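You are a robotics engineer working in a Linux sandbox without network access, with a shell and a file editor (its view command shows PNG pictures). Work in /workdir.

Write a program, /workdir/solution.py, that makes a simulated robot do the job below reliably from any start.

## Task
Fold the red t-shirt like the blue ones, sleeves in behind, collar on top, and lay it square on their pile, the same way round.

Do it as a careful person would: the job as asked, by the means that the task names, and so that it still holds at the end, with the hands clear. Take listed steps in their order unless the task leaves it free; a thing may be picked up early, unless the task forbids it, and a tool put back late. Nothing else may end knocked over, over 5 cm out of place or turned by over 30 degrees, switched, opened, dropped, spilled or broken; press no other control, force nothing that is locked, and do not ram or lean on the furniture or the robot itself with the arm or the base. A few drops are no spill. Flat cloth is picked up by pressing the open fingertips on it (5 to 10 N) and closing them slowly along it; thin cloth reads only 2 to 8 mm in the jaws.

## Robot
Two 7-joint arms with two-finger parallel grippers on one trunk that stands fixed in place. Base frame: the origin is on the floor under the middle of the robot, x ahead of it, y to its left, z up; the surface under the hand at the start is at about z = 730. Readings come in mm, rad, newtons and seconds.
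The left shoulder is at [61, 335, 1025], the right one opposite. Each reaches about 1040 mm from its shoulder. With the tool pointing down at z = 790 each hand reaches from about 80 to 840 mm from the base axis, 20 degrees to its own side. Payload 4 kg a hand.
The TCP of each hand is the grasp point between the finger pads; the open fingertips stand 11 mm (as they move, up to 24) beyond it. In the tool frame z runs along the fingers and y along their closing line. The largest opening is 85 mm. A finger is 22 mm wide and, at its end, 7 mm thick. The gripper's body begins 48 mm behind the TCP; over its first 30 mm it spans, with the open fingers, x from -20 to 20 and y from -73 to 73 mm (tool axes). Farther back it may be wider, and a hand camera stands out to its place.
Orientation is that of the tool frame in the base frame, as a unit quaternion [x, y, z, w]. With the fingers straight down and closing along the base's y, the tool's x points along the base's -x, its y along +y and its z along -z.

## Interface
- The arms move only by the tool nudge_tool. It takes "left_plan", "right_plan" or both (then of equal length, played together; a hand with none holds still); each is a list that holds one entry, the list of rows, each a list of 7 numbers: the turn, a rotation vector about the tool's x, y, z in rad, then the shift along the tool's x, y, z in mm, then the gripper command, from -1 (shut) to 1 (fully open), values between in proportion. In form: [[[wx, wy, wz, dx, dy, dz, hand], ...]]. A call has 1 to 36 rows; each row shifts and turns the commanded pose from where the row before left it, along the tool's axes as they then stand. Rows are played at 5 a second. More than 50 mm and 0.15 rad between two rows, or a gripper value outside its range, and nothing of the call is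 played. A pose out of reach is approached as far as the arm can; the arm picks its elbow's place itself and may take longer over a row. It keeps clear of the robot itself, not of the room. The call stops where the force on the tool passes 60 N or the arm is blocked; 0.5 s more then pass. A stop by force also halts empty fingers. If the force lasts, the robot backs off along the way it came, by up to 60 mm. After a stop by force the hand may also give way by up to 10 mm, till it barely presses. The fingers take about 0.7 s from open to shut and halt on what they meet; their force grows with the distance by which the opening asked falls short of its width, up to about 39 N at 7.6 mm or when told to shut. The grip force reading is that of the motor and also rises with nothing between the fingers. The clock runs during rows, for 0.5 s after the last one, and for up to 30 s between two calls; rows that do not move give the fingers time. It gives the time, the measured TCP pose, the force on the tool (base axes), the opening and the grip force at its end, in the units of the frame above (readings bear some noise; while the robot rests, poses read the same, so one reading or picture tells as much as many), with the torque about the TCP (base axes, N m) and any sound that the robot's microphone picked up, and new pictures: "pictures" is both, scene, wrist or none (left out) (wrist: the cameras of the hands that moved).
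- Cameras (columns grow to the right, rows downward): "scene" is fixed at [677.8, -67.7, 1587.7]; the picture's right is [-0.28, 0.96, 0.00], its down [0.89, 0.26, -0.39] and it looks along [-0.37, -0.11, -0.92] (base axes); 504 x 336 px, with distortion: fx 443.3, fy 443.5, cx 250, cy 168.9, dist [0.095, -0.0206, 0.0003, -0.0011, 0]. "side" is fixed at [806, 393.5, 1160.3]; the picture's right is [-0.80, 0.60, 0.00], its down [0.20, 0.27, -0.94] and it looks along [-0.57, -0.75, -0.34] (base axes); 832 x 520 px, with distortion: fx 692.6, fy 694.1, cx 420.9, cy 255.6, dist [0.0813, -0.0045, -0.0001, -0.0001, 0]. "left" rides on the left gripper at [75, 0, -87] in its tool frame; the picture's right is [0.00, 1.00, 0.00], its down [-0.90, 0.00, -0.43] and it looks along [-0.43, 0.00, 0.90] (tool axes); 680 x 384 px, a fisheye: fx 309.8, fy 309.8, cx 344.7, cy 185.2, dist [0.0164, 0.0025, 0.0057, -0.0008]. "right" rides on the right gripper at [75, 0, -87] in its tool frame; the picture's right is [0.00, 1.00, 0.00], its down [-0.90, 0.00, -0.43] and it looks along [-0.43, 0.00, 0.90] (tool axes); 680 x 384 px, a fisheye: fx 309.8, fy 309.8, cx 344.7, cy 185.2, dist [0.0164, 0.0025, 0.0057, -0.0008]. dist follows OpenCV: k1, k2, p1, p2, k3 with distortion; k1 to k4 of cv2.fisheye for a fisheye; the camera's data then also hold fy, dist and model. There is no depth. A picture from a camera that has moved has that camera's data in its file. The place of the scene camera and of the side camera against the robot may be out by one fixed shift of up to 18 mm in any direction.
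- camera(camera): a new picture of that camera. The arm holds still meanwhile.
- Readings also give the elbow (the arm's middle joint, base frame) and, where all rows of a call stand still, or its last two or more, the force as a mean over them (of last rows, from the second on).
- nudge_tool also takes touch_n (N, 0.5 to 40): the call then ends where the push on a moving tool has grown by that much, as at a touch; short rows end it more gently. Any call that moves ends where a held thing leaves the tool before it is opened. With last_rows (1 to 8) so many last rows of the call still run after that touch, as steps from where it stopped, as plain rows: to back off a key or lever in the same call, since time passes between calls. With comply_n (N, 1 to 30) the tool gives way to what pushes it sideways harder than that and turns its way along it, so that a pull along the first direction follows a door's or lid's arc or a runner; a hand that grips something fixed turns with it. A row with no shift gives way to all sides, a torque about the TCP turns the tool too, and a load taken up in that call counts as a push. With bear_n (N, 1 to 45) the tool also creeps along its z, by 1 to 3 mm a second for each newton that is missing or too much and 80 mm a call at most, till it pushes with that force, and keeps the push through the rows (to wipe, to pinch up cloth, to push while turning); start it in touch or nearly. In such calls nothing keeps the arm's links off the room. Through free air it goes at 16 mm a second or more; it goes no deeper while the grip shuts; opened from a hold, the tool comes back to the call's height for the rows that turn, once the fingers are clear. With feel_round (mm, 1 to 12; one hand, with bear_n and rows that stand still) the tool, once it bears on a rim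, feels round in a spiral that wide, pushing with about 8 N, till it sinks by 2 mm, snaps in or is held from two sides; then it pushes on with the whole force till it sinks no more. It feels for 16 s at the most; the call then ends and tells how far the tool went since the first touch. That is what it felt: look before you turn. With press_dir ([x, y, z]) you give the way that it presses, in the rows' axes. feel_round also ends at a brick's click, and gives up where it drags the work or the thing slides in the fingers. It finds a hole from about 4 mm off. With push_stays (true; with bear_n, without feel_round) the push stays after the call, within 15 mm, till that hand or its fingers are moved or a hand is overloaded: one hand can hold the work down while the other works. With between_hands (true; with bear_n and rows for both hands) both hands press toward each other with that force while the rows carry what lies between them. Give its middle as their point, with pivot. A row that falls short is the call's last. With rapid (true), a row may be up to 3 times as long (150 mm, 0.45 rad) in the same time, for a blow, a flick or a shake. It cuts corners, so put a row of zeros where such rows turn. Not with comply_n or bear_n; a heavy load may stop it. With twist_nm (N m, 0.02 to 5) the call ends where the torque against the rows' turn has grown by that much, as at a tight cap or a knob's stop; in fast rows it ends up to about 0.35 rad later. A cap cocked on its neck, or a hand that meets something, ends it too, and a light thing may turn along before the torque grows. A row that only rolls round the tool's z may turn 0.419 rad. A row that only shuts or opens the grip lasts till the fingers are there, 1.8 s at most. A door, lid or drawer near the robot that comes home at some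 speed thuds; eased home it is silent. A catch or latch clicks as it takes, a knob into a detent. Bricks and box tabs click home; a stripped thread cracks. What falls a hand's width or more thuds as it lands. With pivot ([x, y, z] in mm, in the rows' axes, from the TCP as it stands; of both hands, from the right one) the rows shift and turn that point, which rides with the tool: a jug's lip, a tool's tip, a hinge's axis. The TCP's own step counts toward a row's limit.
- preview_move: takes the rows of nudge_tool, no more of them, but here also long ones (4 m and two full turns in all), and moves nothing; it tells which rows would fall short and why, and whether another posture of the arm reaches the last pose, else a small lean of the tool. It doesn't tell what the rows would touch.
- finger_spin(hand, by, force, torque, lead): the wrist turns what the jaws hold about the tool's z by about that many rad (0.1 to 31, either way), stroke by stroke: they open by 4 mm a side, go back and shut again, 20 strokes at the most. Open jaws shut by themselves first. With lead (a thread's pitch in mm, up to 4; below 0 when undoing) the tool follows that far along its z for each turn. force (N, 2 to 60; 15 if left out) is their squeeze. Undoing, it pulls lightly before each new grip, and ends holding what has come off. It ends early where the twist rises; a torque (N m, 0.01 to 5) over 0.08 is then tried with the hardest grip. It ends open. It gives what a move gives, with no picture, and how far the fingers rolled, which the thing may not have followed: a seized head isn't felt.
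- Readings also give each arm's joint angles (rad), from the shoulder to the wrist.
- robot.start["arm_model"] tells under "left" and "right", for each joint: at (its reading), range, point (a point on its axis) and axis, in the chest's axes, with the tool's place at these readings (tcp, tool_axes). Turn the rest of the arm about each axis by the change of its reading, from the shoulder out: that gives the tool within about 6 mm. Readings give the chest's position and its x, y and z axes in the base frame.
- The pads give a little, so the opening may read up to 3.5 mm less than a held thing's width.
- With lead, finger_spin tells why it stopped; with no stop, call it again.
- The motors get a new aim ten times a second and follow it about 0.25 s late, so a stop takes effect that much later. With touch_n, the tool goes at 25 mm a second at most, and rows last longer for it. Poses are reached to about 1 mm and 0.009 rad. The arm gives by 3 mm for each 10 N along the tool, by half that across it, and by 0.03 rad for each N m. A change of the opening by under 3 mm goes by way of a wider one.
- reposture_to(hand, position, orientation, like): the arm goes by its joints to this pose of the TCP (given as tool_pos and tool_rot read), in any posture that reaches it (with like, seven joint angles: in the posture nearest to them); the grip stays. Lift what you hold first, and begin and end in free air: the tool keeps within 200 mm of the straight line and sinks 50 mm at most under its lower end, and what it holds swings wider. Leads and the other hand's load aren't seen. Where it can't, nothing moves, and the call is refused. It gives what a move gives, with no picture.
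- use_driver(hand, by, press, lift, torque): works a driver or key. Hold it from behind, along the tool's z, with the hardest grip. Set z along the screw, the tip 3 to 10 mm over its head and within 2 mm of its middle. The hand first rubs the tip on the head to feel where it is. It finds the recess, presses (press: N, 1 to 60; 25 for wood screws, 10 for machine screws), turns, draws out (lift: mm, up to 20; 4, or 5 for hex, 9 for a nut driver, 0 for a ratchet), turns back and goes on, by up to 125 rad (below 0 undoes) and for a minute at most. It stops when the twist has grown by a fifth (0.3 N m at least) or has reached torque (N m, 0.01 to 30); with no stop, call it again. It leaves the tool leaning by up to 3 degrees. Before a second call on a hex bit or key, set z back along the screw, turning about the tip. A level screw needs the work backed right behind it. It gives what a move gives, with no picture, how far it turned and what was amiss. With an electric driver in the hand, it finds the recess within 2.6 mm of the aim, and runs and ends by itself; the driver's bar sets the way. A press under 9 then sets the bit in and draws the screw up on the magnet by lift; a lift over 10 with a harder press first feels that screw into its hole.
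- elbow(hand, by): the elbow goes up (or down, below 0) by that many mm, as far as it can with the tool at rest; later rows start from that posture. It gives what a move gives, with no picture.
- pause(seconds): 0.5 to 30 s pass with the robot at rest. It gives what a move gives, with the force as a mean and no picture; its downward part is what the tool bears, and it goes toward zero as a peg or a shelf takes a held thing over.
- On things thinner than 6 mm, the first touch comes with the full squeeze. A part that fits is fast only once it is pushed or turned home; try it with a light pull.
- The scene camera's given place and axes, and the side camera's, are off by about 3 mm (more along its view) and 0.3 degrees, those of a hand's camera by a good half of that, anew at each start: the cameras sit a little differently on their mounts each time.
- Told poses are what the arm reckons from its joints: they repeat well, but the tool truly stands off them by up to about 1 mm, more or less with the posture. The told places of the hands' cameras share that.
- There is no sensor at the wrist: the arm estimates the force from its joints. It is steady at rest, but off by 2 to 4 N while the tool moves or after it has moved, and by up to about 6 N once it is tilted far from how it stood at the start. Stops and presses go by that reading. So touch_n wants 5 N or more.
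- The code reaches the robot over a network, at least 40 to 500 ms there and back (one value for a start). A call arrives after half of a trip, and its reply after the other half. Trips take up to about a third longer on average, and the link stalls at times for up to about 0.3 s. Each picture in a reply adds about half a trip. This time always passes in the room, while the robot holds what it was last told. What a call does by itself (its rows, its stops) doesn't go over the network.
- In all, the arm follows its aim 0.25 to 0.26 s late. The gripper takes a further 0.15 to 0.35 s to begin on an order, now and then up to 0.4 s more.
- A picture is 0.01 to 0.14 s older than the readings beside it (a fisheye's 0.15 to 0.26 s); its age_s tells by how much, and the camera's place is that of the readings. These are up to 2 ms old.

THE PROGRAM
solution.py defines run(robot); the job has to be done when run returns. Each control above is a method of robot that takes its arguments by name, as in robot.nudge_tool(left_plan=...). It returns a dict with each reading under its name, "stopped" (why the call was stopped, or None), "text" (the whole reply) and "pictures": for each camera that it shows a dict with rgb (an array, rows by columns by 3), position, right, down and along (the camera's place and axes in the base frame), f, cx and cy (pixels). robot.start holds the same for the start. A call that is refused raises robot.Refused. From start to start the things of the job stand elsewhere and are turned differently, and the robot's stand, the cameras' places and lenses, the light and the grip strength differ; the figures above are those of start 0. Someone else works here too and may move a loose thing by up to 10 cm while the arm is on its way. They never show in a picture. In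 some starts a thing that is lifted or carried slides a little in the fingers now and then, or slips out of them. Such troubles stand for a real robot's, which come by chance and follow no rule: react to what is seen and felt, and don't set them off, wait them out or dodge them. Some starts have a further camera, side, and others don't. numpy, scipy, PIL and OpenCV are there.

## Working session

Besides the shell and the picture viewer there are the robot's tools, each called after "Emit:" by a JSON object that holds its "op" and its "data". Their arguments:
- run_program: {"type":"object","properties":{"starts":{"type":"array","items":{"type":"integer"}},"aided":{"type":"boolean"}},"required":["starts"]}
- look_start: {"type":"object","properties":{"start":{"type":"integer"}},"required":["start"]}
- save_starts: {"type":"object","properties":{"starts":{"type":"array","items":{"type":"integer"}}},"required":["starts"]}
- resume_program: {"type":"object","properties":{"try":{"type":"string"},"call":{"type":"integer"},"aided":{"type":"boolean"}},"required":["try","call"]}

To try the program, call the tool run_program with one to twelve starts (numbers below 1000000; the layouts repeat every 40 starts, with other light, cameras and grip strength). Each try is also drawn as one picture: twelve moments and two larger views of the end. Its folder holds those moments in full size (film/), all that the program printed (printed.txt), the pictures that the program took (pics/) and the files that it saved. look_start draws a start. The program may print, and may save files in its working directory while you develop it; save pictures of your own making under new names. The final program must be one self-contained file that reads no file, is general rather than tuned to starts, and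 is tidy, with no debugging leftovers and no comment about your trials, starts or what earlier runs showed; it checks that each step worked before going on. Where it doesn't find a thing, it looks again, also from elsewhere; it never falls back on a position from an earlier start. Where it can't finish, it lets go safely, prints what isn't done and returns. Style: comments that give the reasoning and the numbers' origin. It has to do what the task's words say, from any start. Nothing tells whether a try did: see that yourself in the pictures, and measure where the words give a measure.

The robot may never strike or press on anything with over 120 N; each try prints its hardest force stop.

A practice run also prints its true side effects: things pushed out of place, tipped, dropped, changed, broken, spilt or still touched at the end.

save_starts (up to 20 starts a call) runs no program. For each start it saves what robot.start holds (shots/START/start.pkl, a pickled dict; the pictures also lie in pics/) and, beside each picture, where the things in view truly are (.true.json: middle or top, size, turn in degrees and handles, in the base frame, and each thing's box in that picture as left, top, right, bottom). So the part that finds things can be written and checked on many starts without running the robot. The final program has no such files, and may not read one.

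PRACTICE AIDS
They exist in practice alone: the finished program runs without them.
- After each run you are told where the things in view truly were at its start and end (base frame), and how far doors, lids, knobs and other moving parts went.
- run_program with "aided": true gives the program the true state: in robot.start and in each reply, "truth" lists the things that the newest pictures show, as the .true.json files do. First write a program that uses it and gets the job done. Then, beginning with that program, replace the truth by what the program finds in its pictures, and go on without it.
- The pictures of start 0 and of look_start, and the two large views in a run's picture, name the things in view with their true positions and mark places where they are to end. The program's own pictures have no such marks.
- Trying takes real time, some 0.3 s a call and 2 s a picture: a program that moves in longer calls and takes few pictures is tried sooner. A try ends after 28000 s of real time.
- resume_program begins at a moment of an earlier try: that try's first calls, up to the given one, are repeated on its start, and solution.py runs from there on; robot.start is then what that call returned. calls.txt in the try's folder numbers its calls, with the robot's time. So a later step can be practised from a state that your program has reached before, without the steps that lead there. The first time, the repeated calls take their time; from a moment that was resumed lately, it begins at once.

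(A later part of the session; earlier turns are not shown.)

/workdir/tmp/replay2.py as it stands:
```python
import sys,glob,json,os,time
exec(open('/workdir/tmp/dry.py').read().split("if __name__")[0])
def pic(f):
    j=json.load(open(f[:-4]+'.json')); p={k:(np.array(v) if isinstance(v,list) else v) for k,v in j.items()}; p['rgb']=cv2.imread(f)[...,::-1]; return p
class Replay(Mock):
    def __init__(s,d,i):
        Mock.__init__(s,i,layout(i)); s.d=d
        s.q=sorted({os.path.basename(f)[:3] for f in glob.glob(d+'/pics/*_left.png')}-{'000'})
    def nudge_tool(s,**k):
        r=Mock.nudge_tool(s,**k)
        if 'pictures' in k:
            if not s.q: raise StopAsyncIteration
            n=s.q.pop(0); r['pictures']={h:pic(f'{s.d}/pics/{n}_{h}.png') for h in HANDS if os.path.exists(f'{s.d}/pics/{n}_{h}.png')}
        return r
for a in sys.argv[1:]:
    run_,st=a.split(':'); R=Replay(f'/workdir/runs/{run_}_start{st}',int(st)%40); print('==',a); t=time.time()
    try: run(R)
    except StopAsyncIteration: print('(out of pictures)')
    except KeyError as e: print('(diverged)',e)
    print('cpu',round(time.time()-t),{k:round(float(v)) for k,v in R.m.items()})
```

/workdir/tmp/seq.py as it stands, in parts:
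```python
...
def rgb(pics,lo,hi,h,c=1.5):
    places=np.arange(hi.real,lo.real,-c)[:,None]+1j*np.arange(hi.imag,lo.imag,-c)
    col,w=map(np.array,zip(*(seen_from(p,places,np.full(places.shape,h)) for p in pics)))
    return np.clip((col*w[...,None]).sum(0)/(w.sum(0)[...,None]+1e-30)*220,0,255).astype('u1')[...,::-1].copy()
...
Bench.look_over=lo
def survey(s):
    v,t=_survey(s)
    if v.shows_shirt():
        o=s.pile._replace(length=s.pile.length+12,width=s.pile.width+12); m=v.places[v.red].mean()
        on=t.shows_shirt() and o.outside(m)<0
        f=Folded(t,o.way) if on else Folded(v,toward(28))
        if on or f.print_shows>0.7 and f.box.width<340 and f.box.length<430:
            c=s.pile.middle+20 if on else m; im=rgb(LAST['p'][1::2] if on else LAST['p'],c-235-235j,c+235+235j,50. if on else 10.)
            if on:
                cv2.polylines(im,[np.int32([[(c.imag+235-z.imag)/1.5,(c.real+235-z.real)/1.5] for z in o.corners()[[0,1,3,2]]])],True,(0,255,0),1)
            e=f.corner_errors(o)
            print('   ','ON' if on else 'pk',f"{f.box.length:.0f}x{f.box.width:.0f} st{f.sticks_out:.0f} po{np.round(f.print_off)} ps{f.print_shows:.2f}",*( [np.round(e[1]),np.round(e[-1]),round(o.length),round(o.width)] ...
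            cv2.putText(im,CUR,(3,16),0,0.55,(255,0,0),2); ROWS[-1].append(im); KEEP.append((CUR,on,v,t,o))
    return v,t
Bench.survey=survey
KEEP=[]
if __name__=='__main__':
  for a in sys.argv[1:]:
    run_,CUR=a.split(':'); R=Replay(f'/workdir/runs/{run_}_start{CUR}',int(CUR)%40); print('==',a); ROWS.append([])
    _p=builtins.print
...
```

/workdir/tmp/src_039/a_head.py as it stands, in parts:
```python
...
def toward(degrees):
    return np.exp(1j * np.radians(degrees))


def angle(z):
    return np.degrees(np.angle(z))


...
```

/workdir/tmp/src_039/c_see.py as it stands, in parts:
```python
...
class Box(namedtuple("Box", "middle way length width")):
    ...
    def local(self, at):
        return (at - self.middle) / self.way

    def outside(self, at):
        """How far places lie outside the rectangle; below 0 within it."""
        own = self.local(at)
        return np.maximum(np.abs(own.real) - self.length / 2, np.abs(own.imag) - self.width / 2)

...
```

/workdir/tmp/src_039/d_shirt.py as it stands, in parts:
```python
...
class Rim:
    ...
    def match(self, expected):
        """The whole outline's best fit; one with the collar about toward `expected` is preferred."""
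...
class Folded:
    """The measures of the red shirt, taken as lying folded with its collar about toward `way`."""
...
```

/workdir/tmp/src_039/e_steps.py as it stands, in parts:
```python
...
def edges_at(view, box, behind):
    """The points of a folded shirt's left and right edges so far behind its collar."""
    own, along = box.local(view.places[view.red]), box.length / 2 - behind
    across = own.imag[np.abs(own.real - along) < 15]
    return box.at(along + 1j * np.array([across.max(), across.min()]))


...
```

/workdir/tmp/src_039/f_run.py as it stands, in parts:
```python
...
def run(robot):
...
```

View /workdir/tmp/a.png

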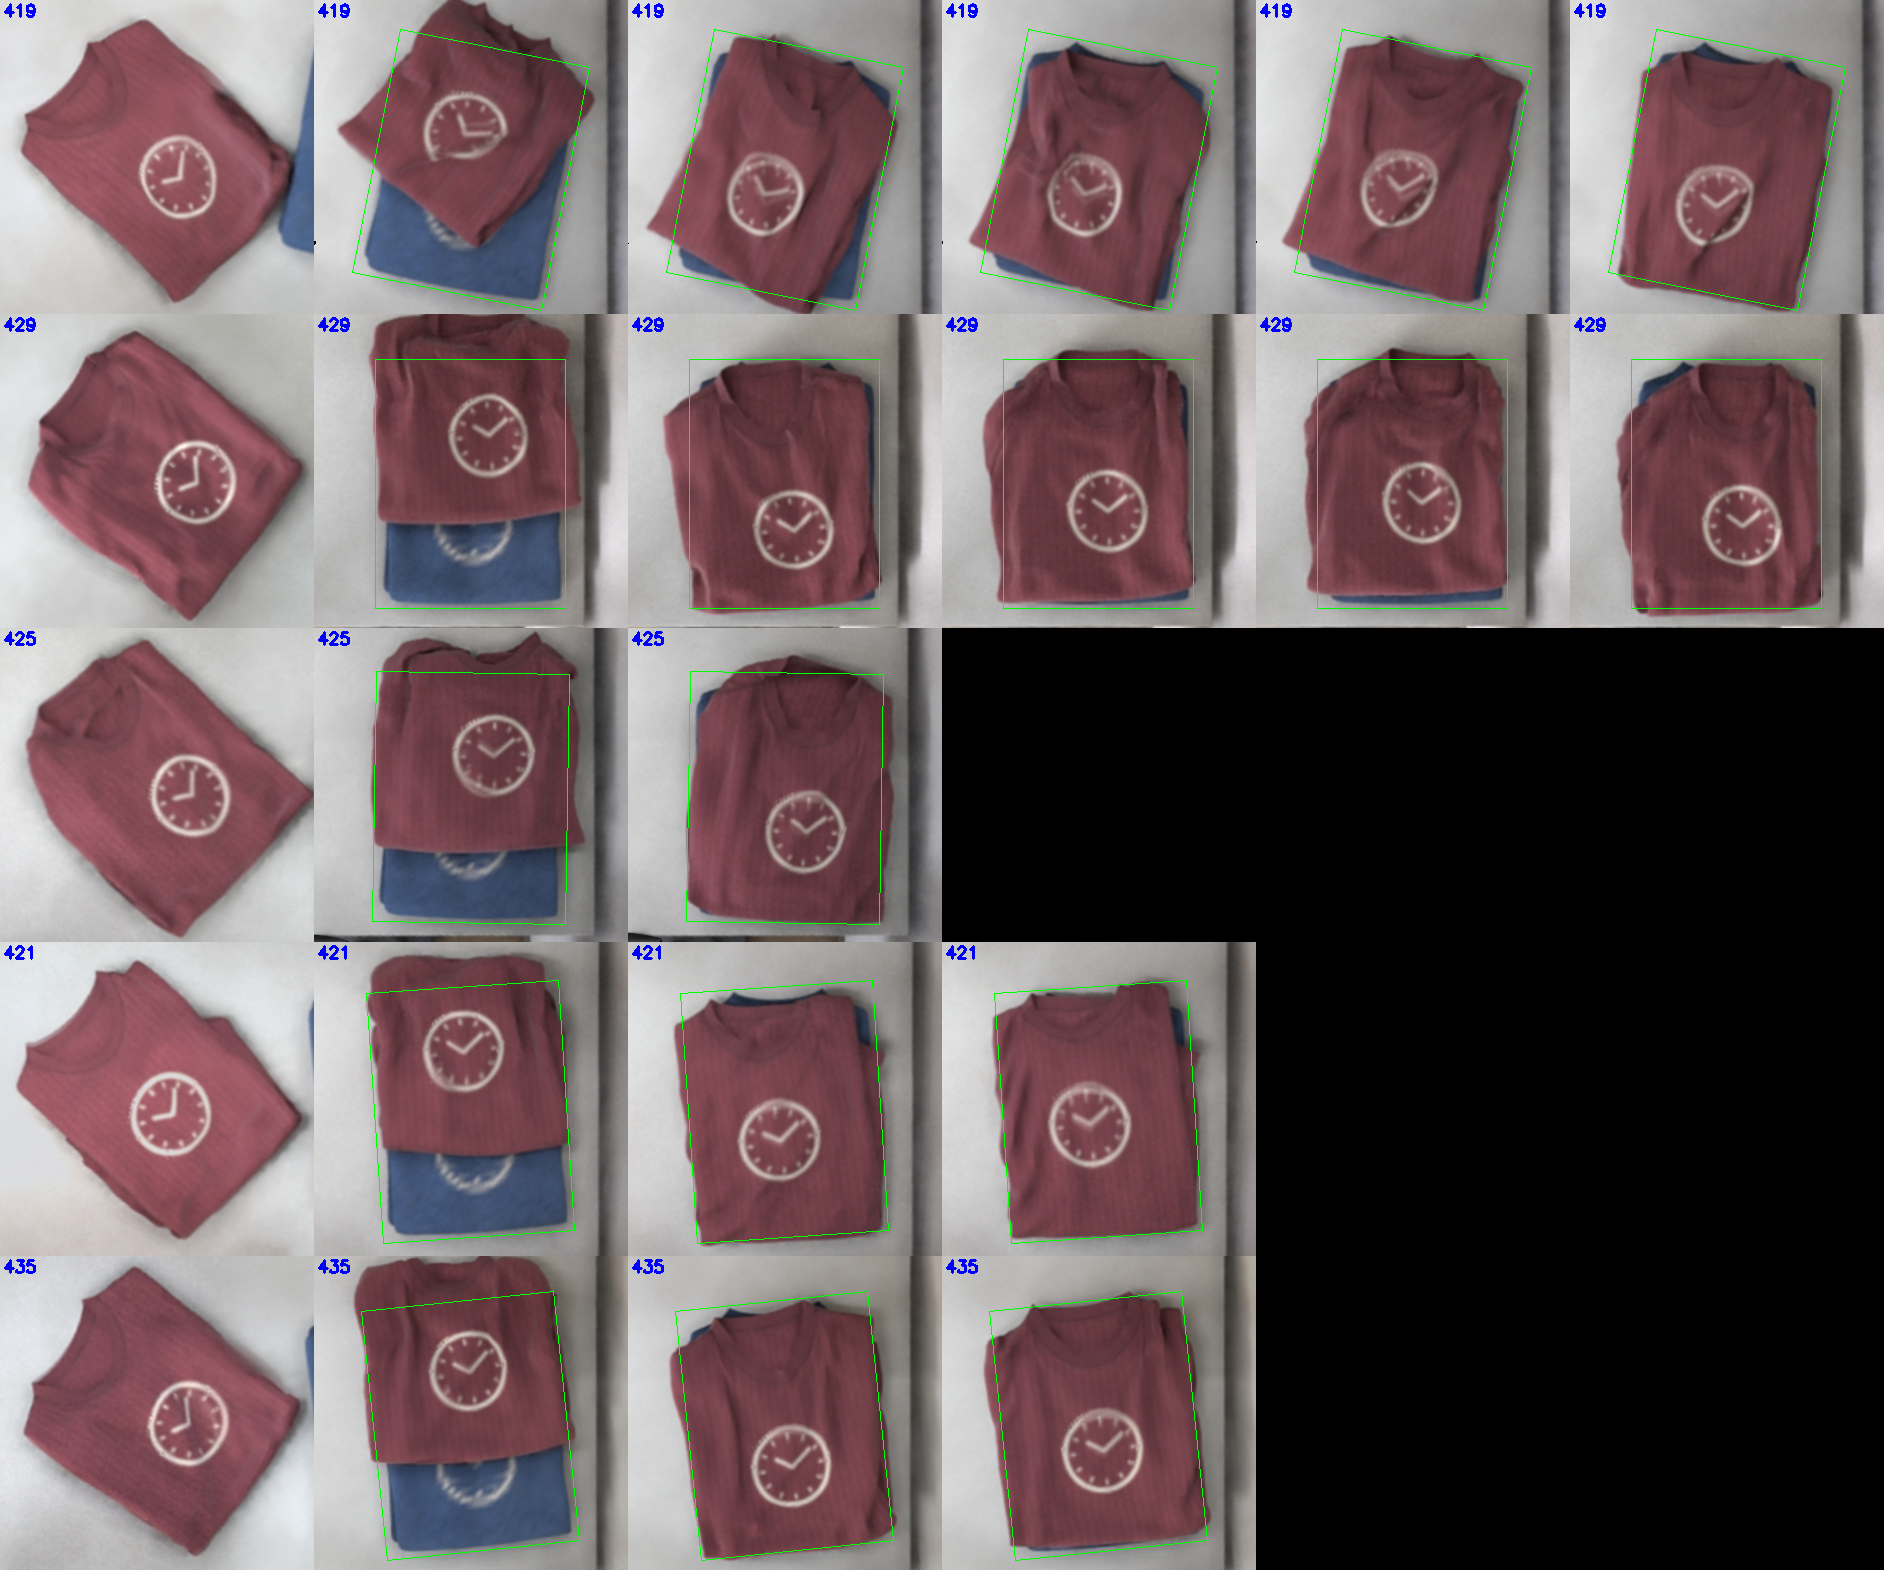

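View /workdir/tmp/b.png

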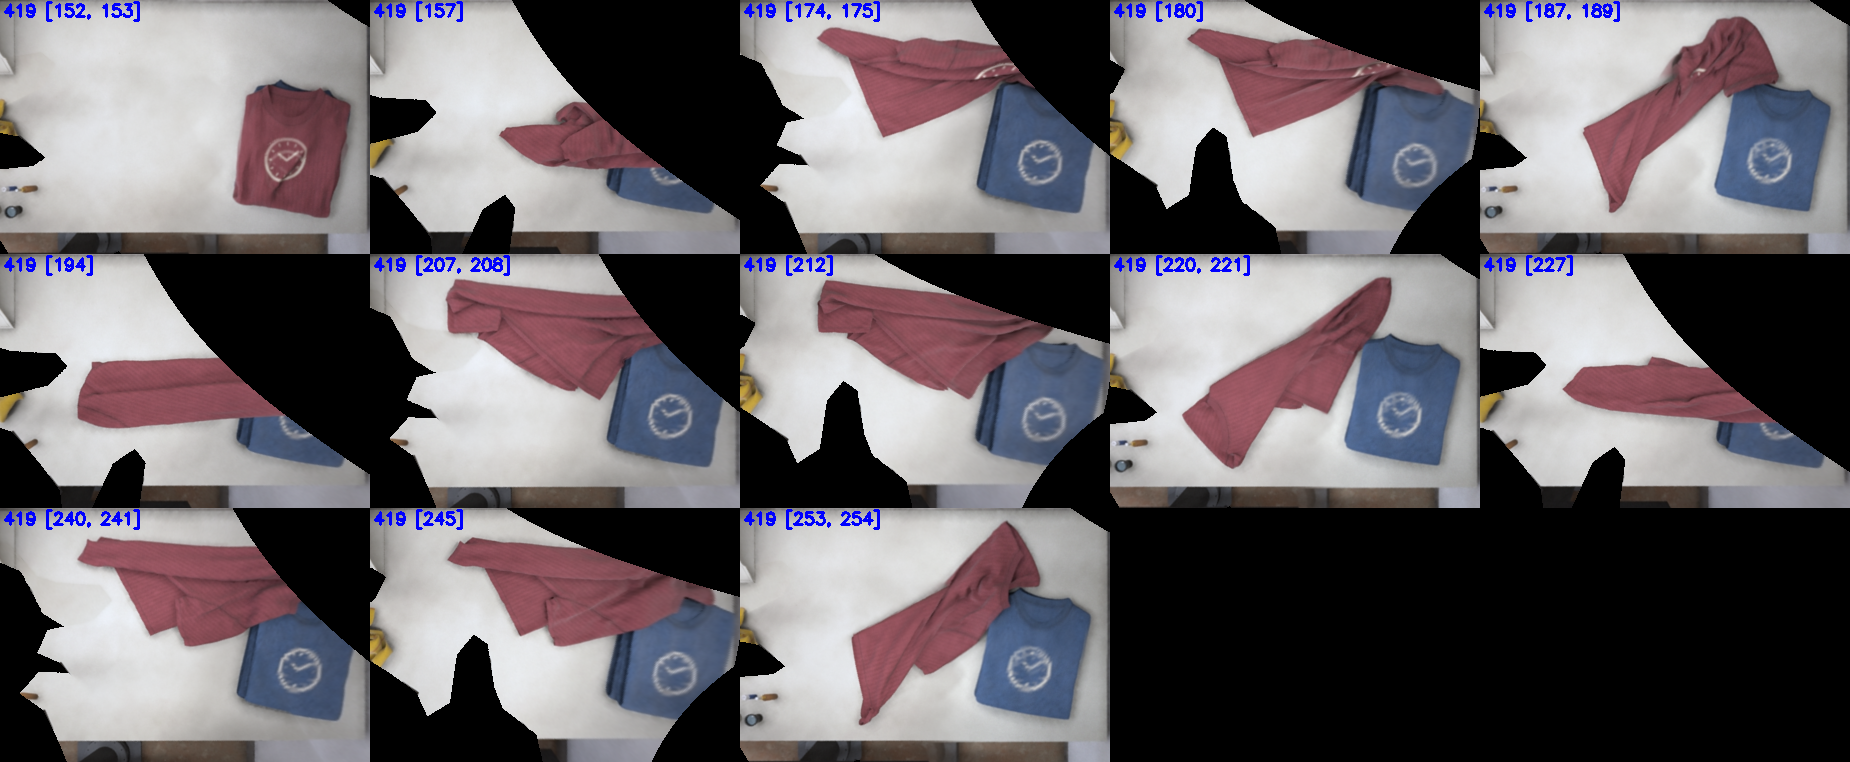

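```bash
cd /workdir && cat > tmp/seq2.py <<'E'
import sys
exec(open('/workdir/tmp/seq.py').read().split("if __name__")[0].replace('def survey(s):','def survey_old(s):').replace('Bench.survey=survey\n',''))
IM=[]; _fl=fold_lengthwise; _fa=fold_across
def shot(bench,marks):
    hi=complex(bench.near+720,bench.left+60); im=rgb(LAST['p'],hi-790-800j,hi,5.,2.5)
    for z in marks: cv2.circle(im,(int((hi.imag-z.imag)/2.5),int((hi.real-z.real)/2.5)),4,(0,255,0),2)
    cv2.putText(im,CUR,(3,16),0,0.55,(255,0,0),2); IM.append(im)
def fold_lengthwise(arms,bench,match,side,upper,lower):
    shot(bench,[upper,lower]); print('   lay',round(match.score),round(angle(match.way)),'side',side,'len',round(abs(upper-lower)),'own',np.round((upper-match.origin)/match.way),np.round((lower-match.origin)/match.way),'lower off pile',round(bench.pile.outside(lower)))
    _fl(arms,bench,match,side,upper,lower)
def fold_across(arms,bench,view,strip):
    shot(bench,[]); f=Folded(view,toward(28))
    print('   strip',f"{f.box.length:.0f}x{f.box.width:.0f} po{np.round(f.print_off)} rag{f.ragged_sides:.0f}",[tuple(np.round(strip.local(edges_at(view,strip,b)).imag).astype(int).tolist()) for b in (80,160,235,390,595)])
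    _fa(arms,bench,view,strip)
for a in sys.argv[1:]:
    run_,CUR=a.split(':'); R=Replay(f'/workdir/runs/{run_}_start{CUR}',int(CUR)%40); _p=builtins.print; _p('==',a)
    def print(*x):
        if not (len(x)==1 and isinstance(x[0],str) and x[0][:2] in('Ne','On','Th')): _p(*x)
    try: run(R)
    except (StopAsyncIteration,KeyError): pass
while len(IM)%6: IM.append(IM[0]*0)
cv2.imwrite('/workdir/tmp/a.png',np.vstack([np.hstack(IM[i:i+6]) for i in range(0,len(IM),6)]))
E
python3 tmp/seq2.py 039:425 039:429 039:416 039:419 039:421 039:422 039:424 039:430 039:432 039:435 039:438
```

```text
== 039:425
   lay 99 86 side -1 len 591 own (-36-130j) (-627-150j) lower off pile 9
   strip 692x295 po(-10-23j) rag17 [(115, -146), (132, -147), (141, -144), (147, -147), (130, -136)]
== 039:429
   lay 107 85 side -1 len 600 own (-37-120j) (-637-139j) lower off pile 16
   strip 697x294 po(-18-24j) rag18 [(124, -139), (131, -145), (136, -146), (147, -146), (120, -147)]
   lay 129 89 side -1 len 621 own (-25-125j) (-646-158j) lower off pile 22
   strip 683x273 po(-2+8j) rag8 [(117, -137), (117, -136), (122, -134), (136, -130), (131, -137)]
== 039:416
   lay 101 98 side -1 len 594 own (-20-140j) (-606-41j) lower off pile 14
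   strip 681x281 po(-3-6j) rag8 [(125, -140), (131, -139), (137, -138), (140, -138), (118, -141)]
== 039:419
   lay 125 87 side -1 len 617 own (-28-126j) (-644-151j) lower off pile 16
   strip 682x276 po(-10-2j) rag11 [(136, -125), (138, -134), (136, -129), (138, -134), (110, -115)]
== 039:421
   lay 128 94 side -1 len 607 own (-27-133j) (-634-113j) lower off pile -5
   strip 677x291 po(4+2j) rag20 [(130, -123), (129, -129), (124, -132), (124, -139), (146, -146)]
== 039:422
   lay 107 95 side -1 len 590 own (-22-124j) (-609-59j) lower off pile 16
   strip 694x265 po(-4+8j) rag4 [(126, -131), (128, -133), (129, -132), (132, -132), (127, -130)]
== 039:424
   lay 104 86 side -1 len 594 own (-32-124j) (-626-153j) lower off pile 10
   strip 702x277 po(-7-1j) rag14 [(138, -123), (134, -126), (129, -125), (133, -125), (131, -137)]
== 039:430
   lay 104 88 side -1 len 601 own (-41-133j) (-641-164j) lower off pile 14
   strip 681x271 po(-3+2j) rag9 [(122, -132), (125, -134), (126, -134), (135, -133), (118, -117)]
== 039:432
   lay 103 92 side -1 len 599 own (-25-136j) (-621-79j) lower off pile -37
   strip 687x281 po(-1+10j) rag18 [(133, -121), (131, -128), (126, -130), (120, -133), (136, -138)]
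== 039:435
   lay 104 86 side -1 len 614 own (-38-130j) (-652-148j) lower off pile -12
   strip 703x282 po(-10-12j) rag5 [(140, -134), (139, -135), (135, -136), (141, -138), (135, -140)]
== 039:438
   lay 106 86 side -1 len 594 own (-29-131j) (-622-161j) lower off pile 12
   strip 695x275 po(-1+5j) rag7 [(130, -128), (131, -133), (130, -136), (137, -137), (128, -138)]
```

View /workdir/tmp/a.png

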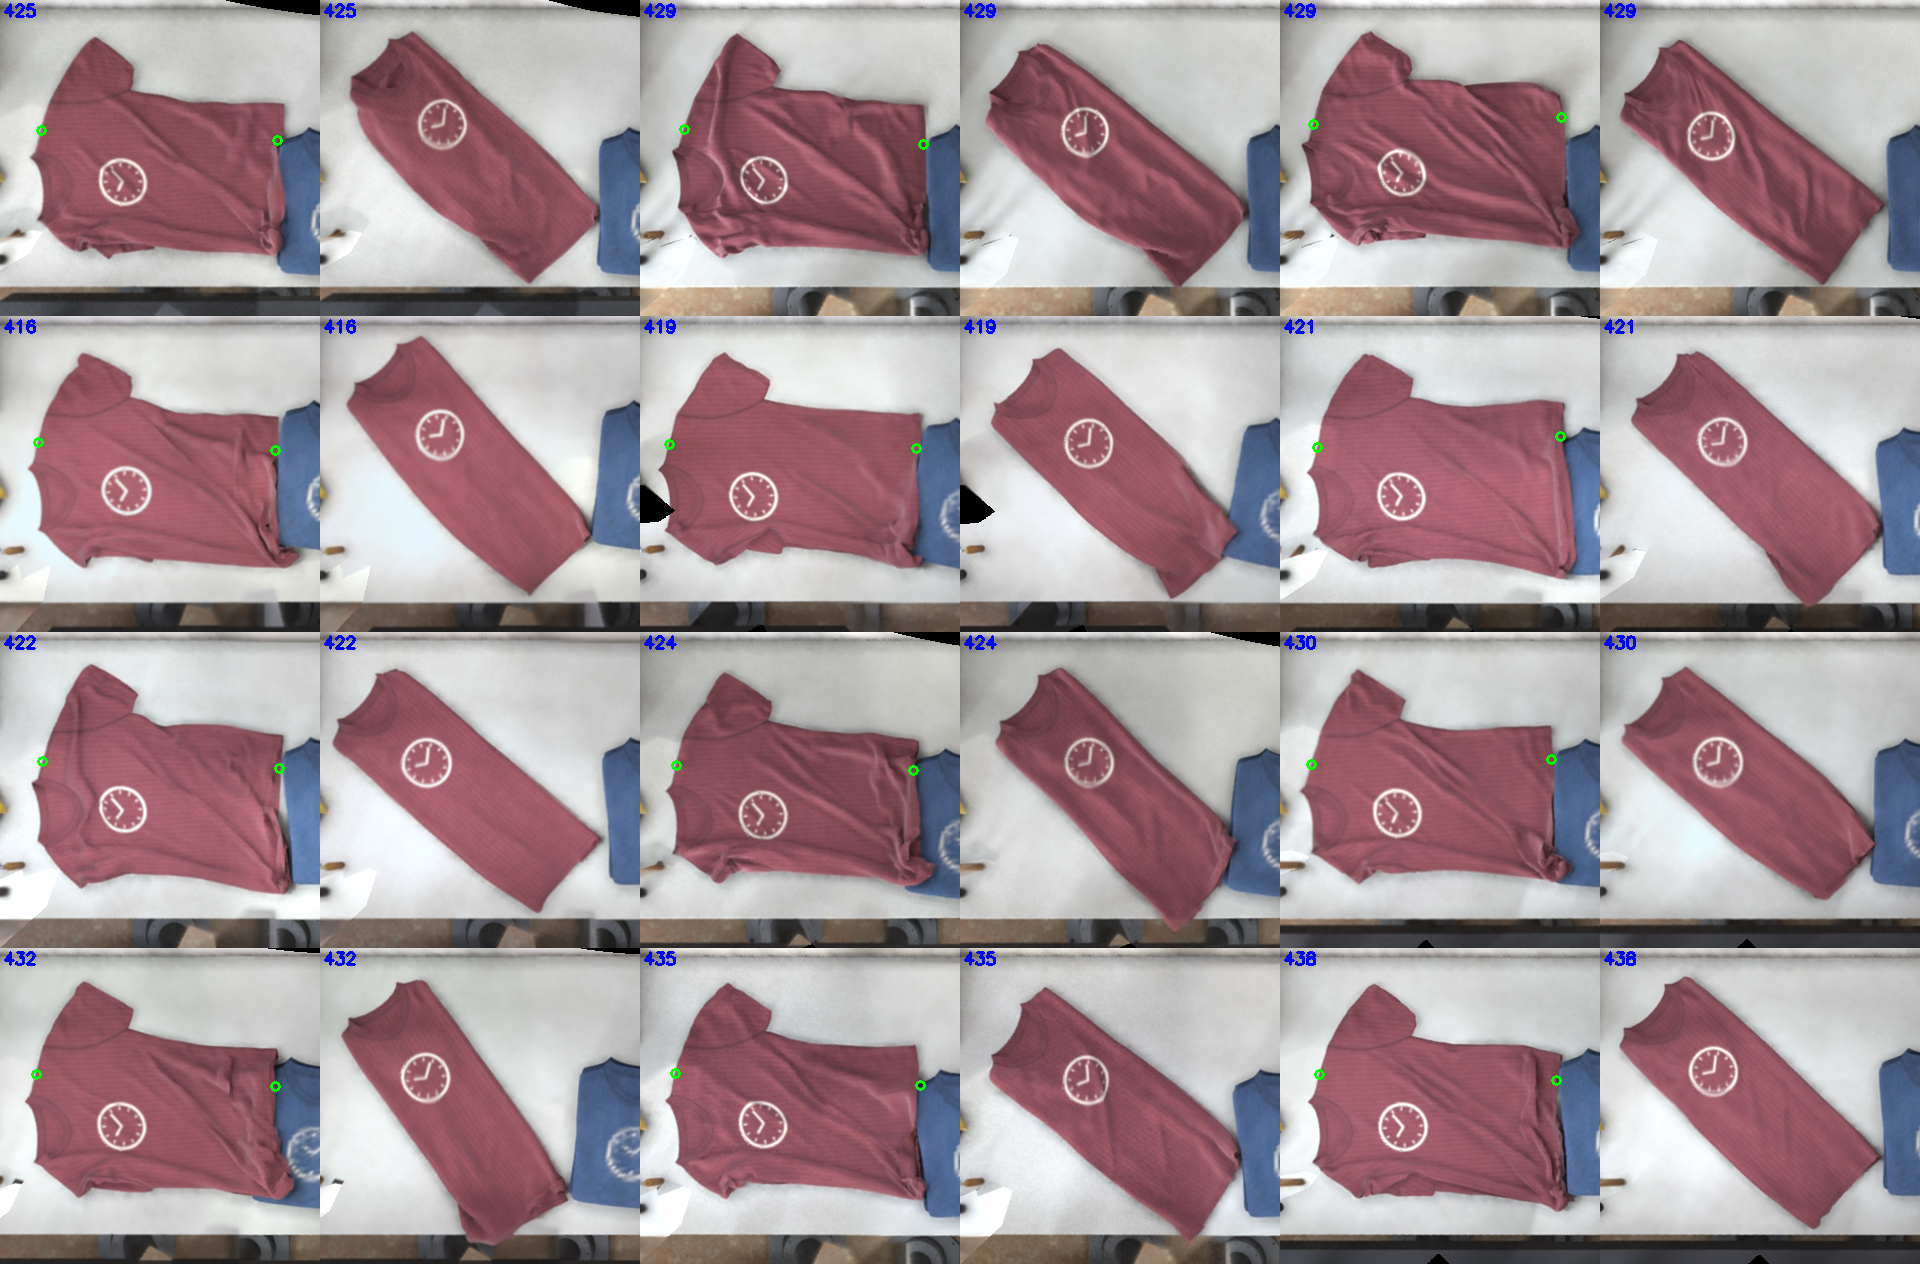

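```bash
cd /workdir && python3 - <<'E'
import re,glob
for d in sorted(glob.glob('runs/035_start*')+glob.glob('runs/036_start*')+glob.glob('runs/038_start*')):
    out=[];last=None;prev=None
    for l in open(d+'/log.txt'):
        if l.startswith('SEE box'):
            m=re.match(r'SEE box \S+ (\S+) (\S+) (\S+) sticks \[(.*)\] print off \(?(\S+?)\)? (\S+)',l)
            z=complex(m[5]); last=f"({float(m[2]):.0f}x{float(m[3]):.0f} {z.real:.0f},{z.imag:.0f})"
        if l.startswith('STEP'):
            s=l.split()[1]
            if prev in('fold_lengthwise',): out.append(last)
            out.append({'open_out':'O','fold_lengthwise':'J','fold_across':'X','lay_on_pile':'L','draw_square':'d'}[s]); prev=s
        if l.startswith('diagonal'):
            m=re.search(r'span (\d+)',l)
            if m: out[-1]+=m[1]
        if l.startswith('pass_on'): out[-1]+='p'
        if l.startswith('SETBACK'): out[-1]+='!'
        if l.startswith('DONE'): out.append('DONE')
    print(d[5:],*out)
E
cat > tmp/tails.py <<'E'
import glob,cv2,numpy as np,os,re
ims=[]
for d in sorted(glob.glob('/workdir/runs/035_start*')+glob.glob('/workdir/runs/036_start*')+glob.glob('/workdir/runs/038_start2[45][238]')):
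    F=sorted(glob.glob(d+'/top_*.png'))
    T=[i for i,f in enumerate(F) if 'tail' in f and i+1<len(F) and 'diag' in F[i+1]]
    for i in T[1:]:
        a=cv2.imread(F[i])[110:300,130:470]; b=cv2.imread(F[i+1])[:300,130:530]
        a=cv2.resize(a,(200,112),interpolation=cv2.INTER_AREA); b=cv2.resize(b,(200,150),interpolation=cv2.INTER_AREA)
        im=np.vstack([a,b,np.zeros((4,200,3),'u1')]); cv2.putText(im,d[-3:]+' '+os.path.basename(F[i])[4:6],(3,14),0,0.5,(255,0,0),1); ims.append(im)
print(len(ims))
while len(ims)%9: ims.append(ims[0]*0)
cv2.imwrite('/workdir/tmp/a.png',np.vstack([np.hstack(ims[i:i+9]) for i in range(0,len(ims),9)]))
E
python3 tmp/tails.py
```

```text
035_start200 O771 J (679x282 -3,16) X L d DONE
035_start204 O738 J (684x296 -8,-11) X L d d d d
035_start206 O798 J (694x296 -2,9) X O! O! O536p!
035_start208 O751 O801 O743 J (684x275 0,15) X L d d d DONE
035_start211 O751 O674 O574p O760p
035_start214 O764 J (684x286 -3,0) X L
035_start218 O747 J (686x272 3,20) X L d d d d
035_start220 O785 J (678x294 -4,-12) X L d d d DONE
035_start226 O789 J (693x275 -6,8) X L d d d d
035_start228 O764 J! (524x667 -106,93) J (679x291 2,9) X L d d d d
035_start234 O775 O755 J (678x309 3,3) O586p
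035_start239 O754 J (664x282 -7,-17) X O! O! O!
036_start241 O733 J (683x282 3,15) X L d DONE O693p
036_start243 O765 J (688x300 -8,-7) O648 O789p O746p
036_start245 O731 J (683x271 1,8) X L d DONE O696p O756
036_start247 O777 J (699x290 -9,-19) X! L! L! L! O! O!
036_start249 O782 J (704x269 -6,6) X L d d O690p
036_start250 O757 J (686x293 -6,-10) X L d d DONE O710p! O783p
036_start252 O767 J (691x281 -5,2) X L d d DONE O667p
036_start255 O755 O757 J (686x273 4,4) O! O552p
036_start257 O667p! O797p! O738p O796p
036_start263 O765 J (693x277 -10,-12) X L d DONE O798p! O793p
036_start267 O747 J (690x305 -14,-23) O617p O734p
036_start277 O! O759! O651 O729 J (674x292 7,1) X L d DONE
038_start242 O627p O788p
038_start246 O786 J (687x296 -7,-10) X L d d
038_start253 O633p O725p
038_start254 O799 J (683x271 -0,6) X L
038_start258 O603p O767p O!
038_start259 O771 J (690x275 -0,1) X L d! d! d! d!
038_start286 O777 J (698x294 -10,-9) X L d d
038_start294 O774 J (697x285 -2,11) X L d d d
038_start299 O791 J (693x296 -20,-14) X L d d
038_start326 O782 J (701x286 -3,-7) X L d d d
038_start334 O770 J (687x290 -4,-2) X L d d
038_start339 O767 J (688x297 -11,-12) X L d d d
32
```

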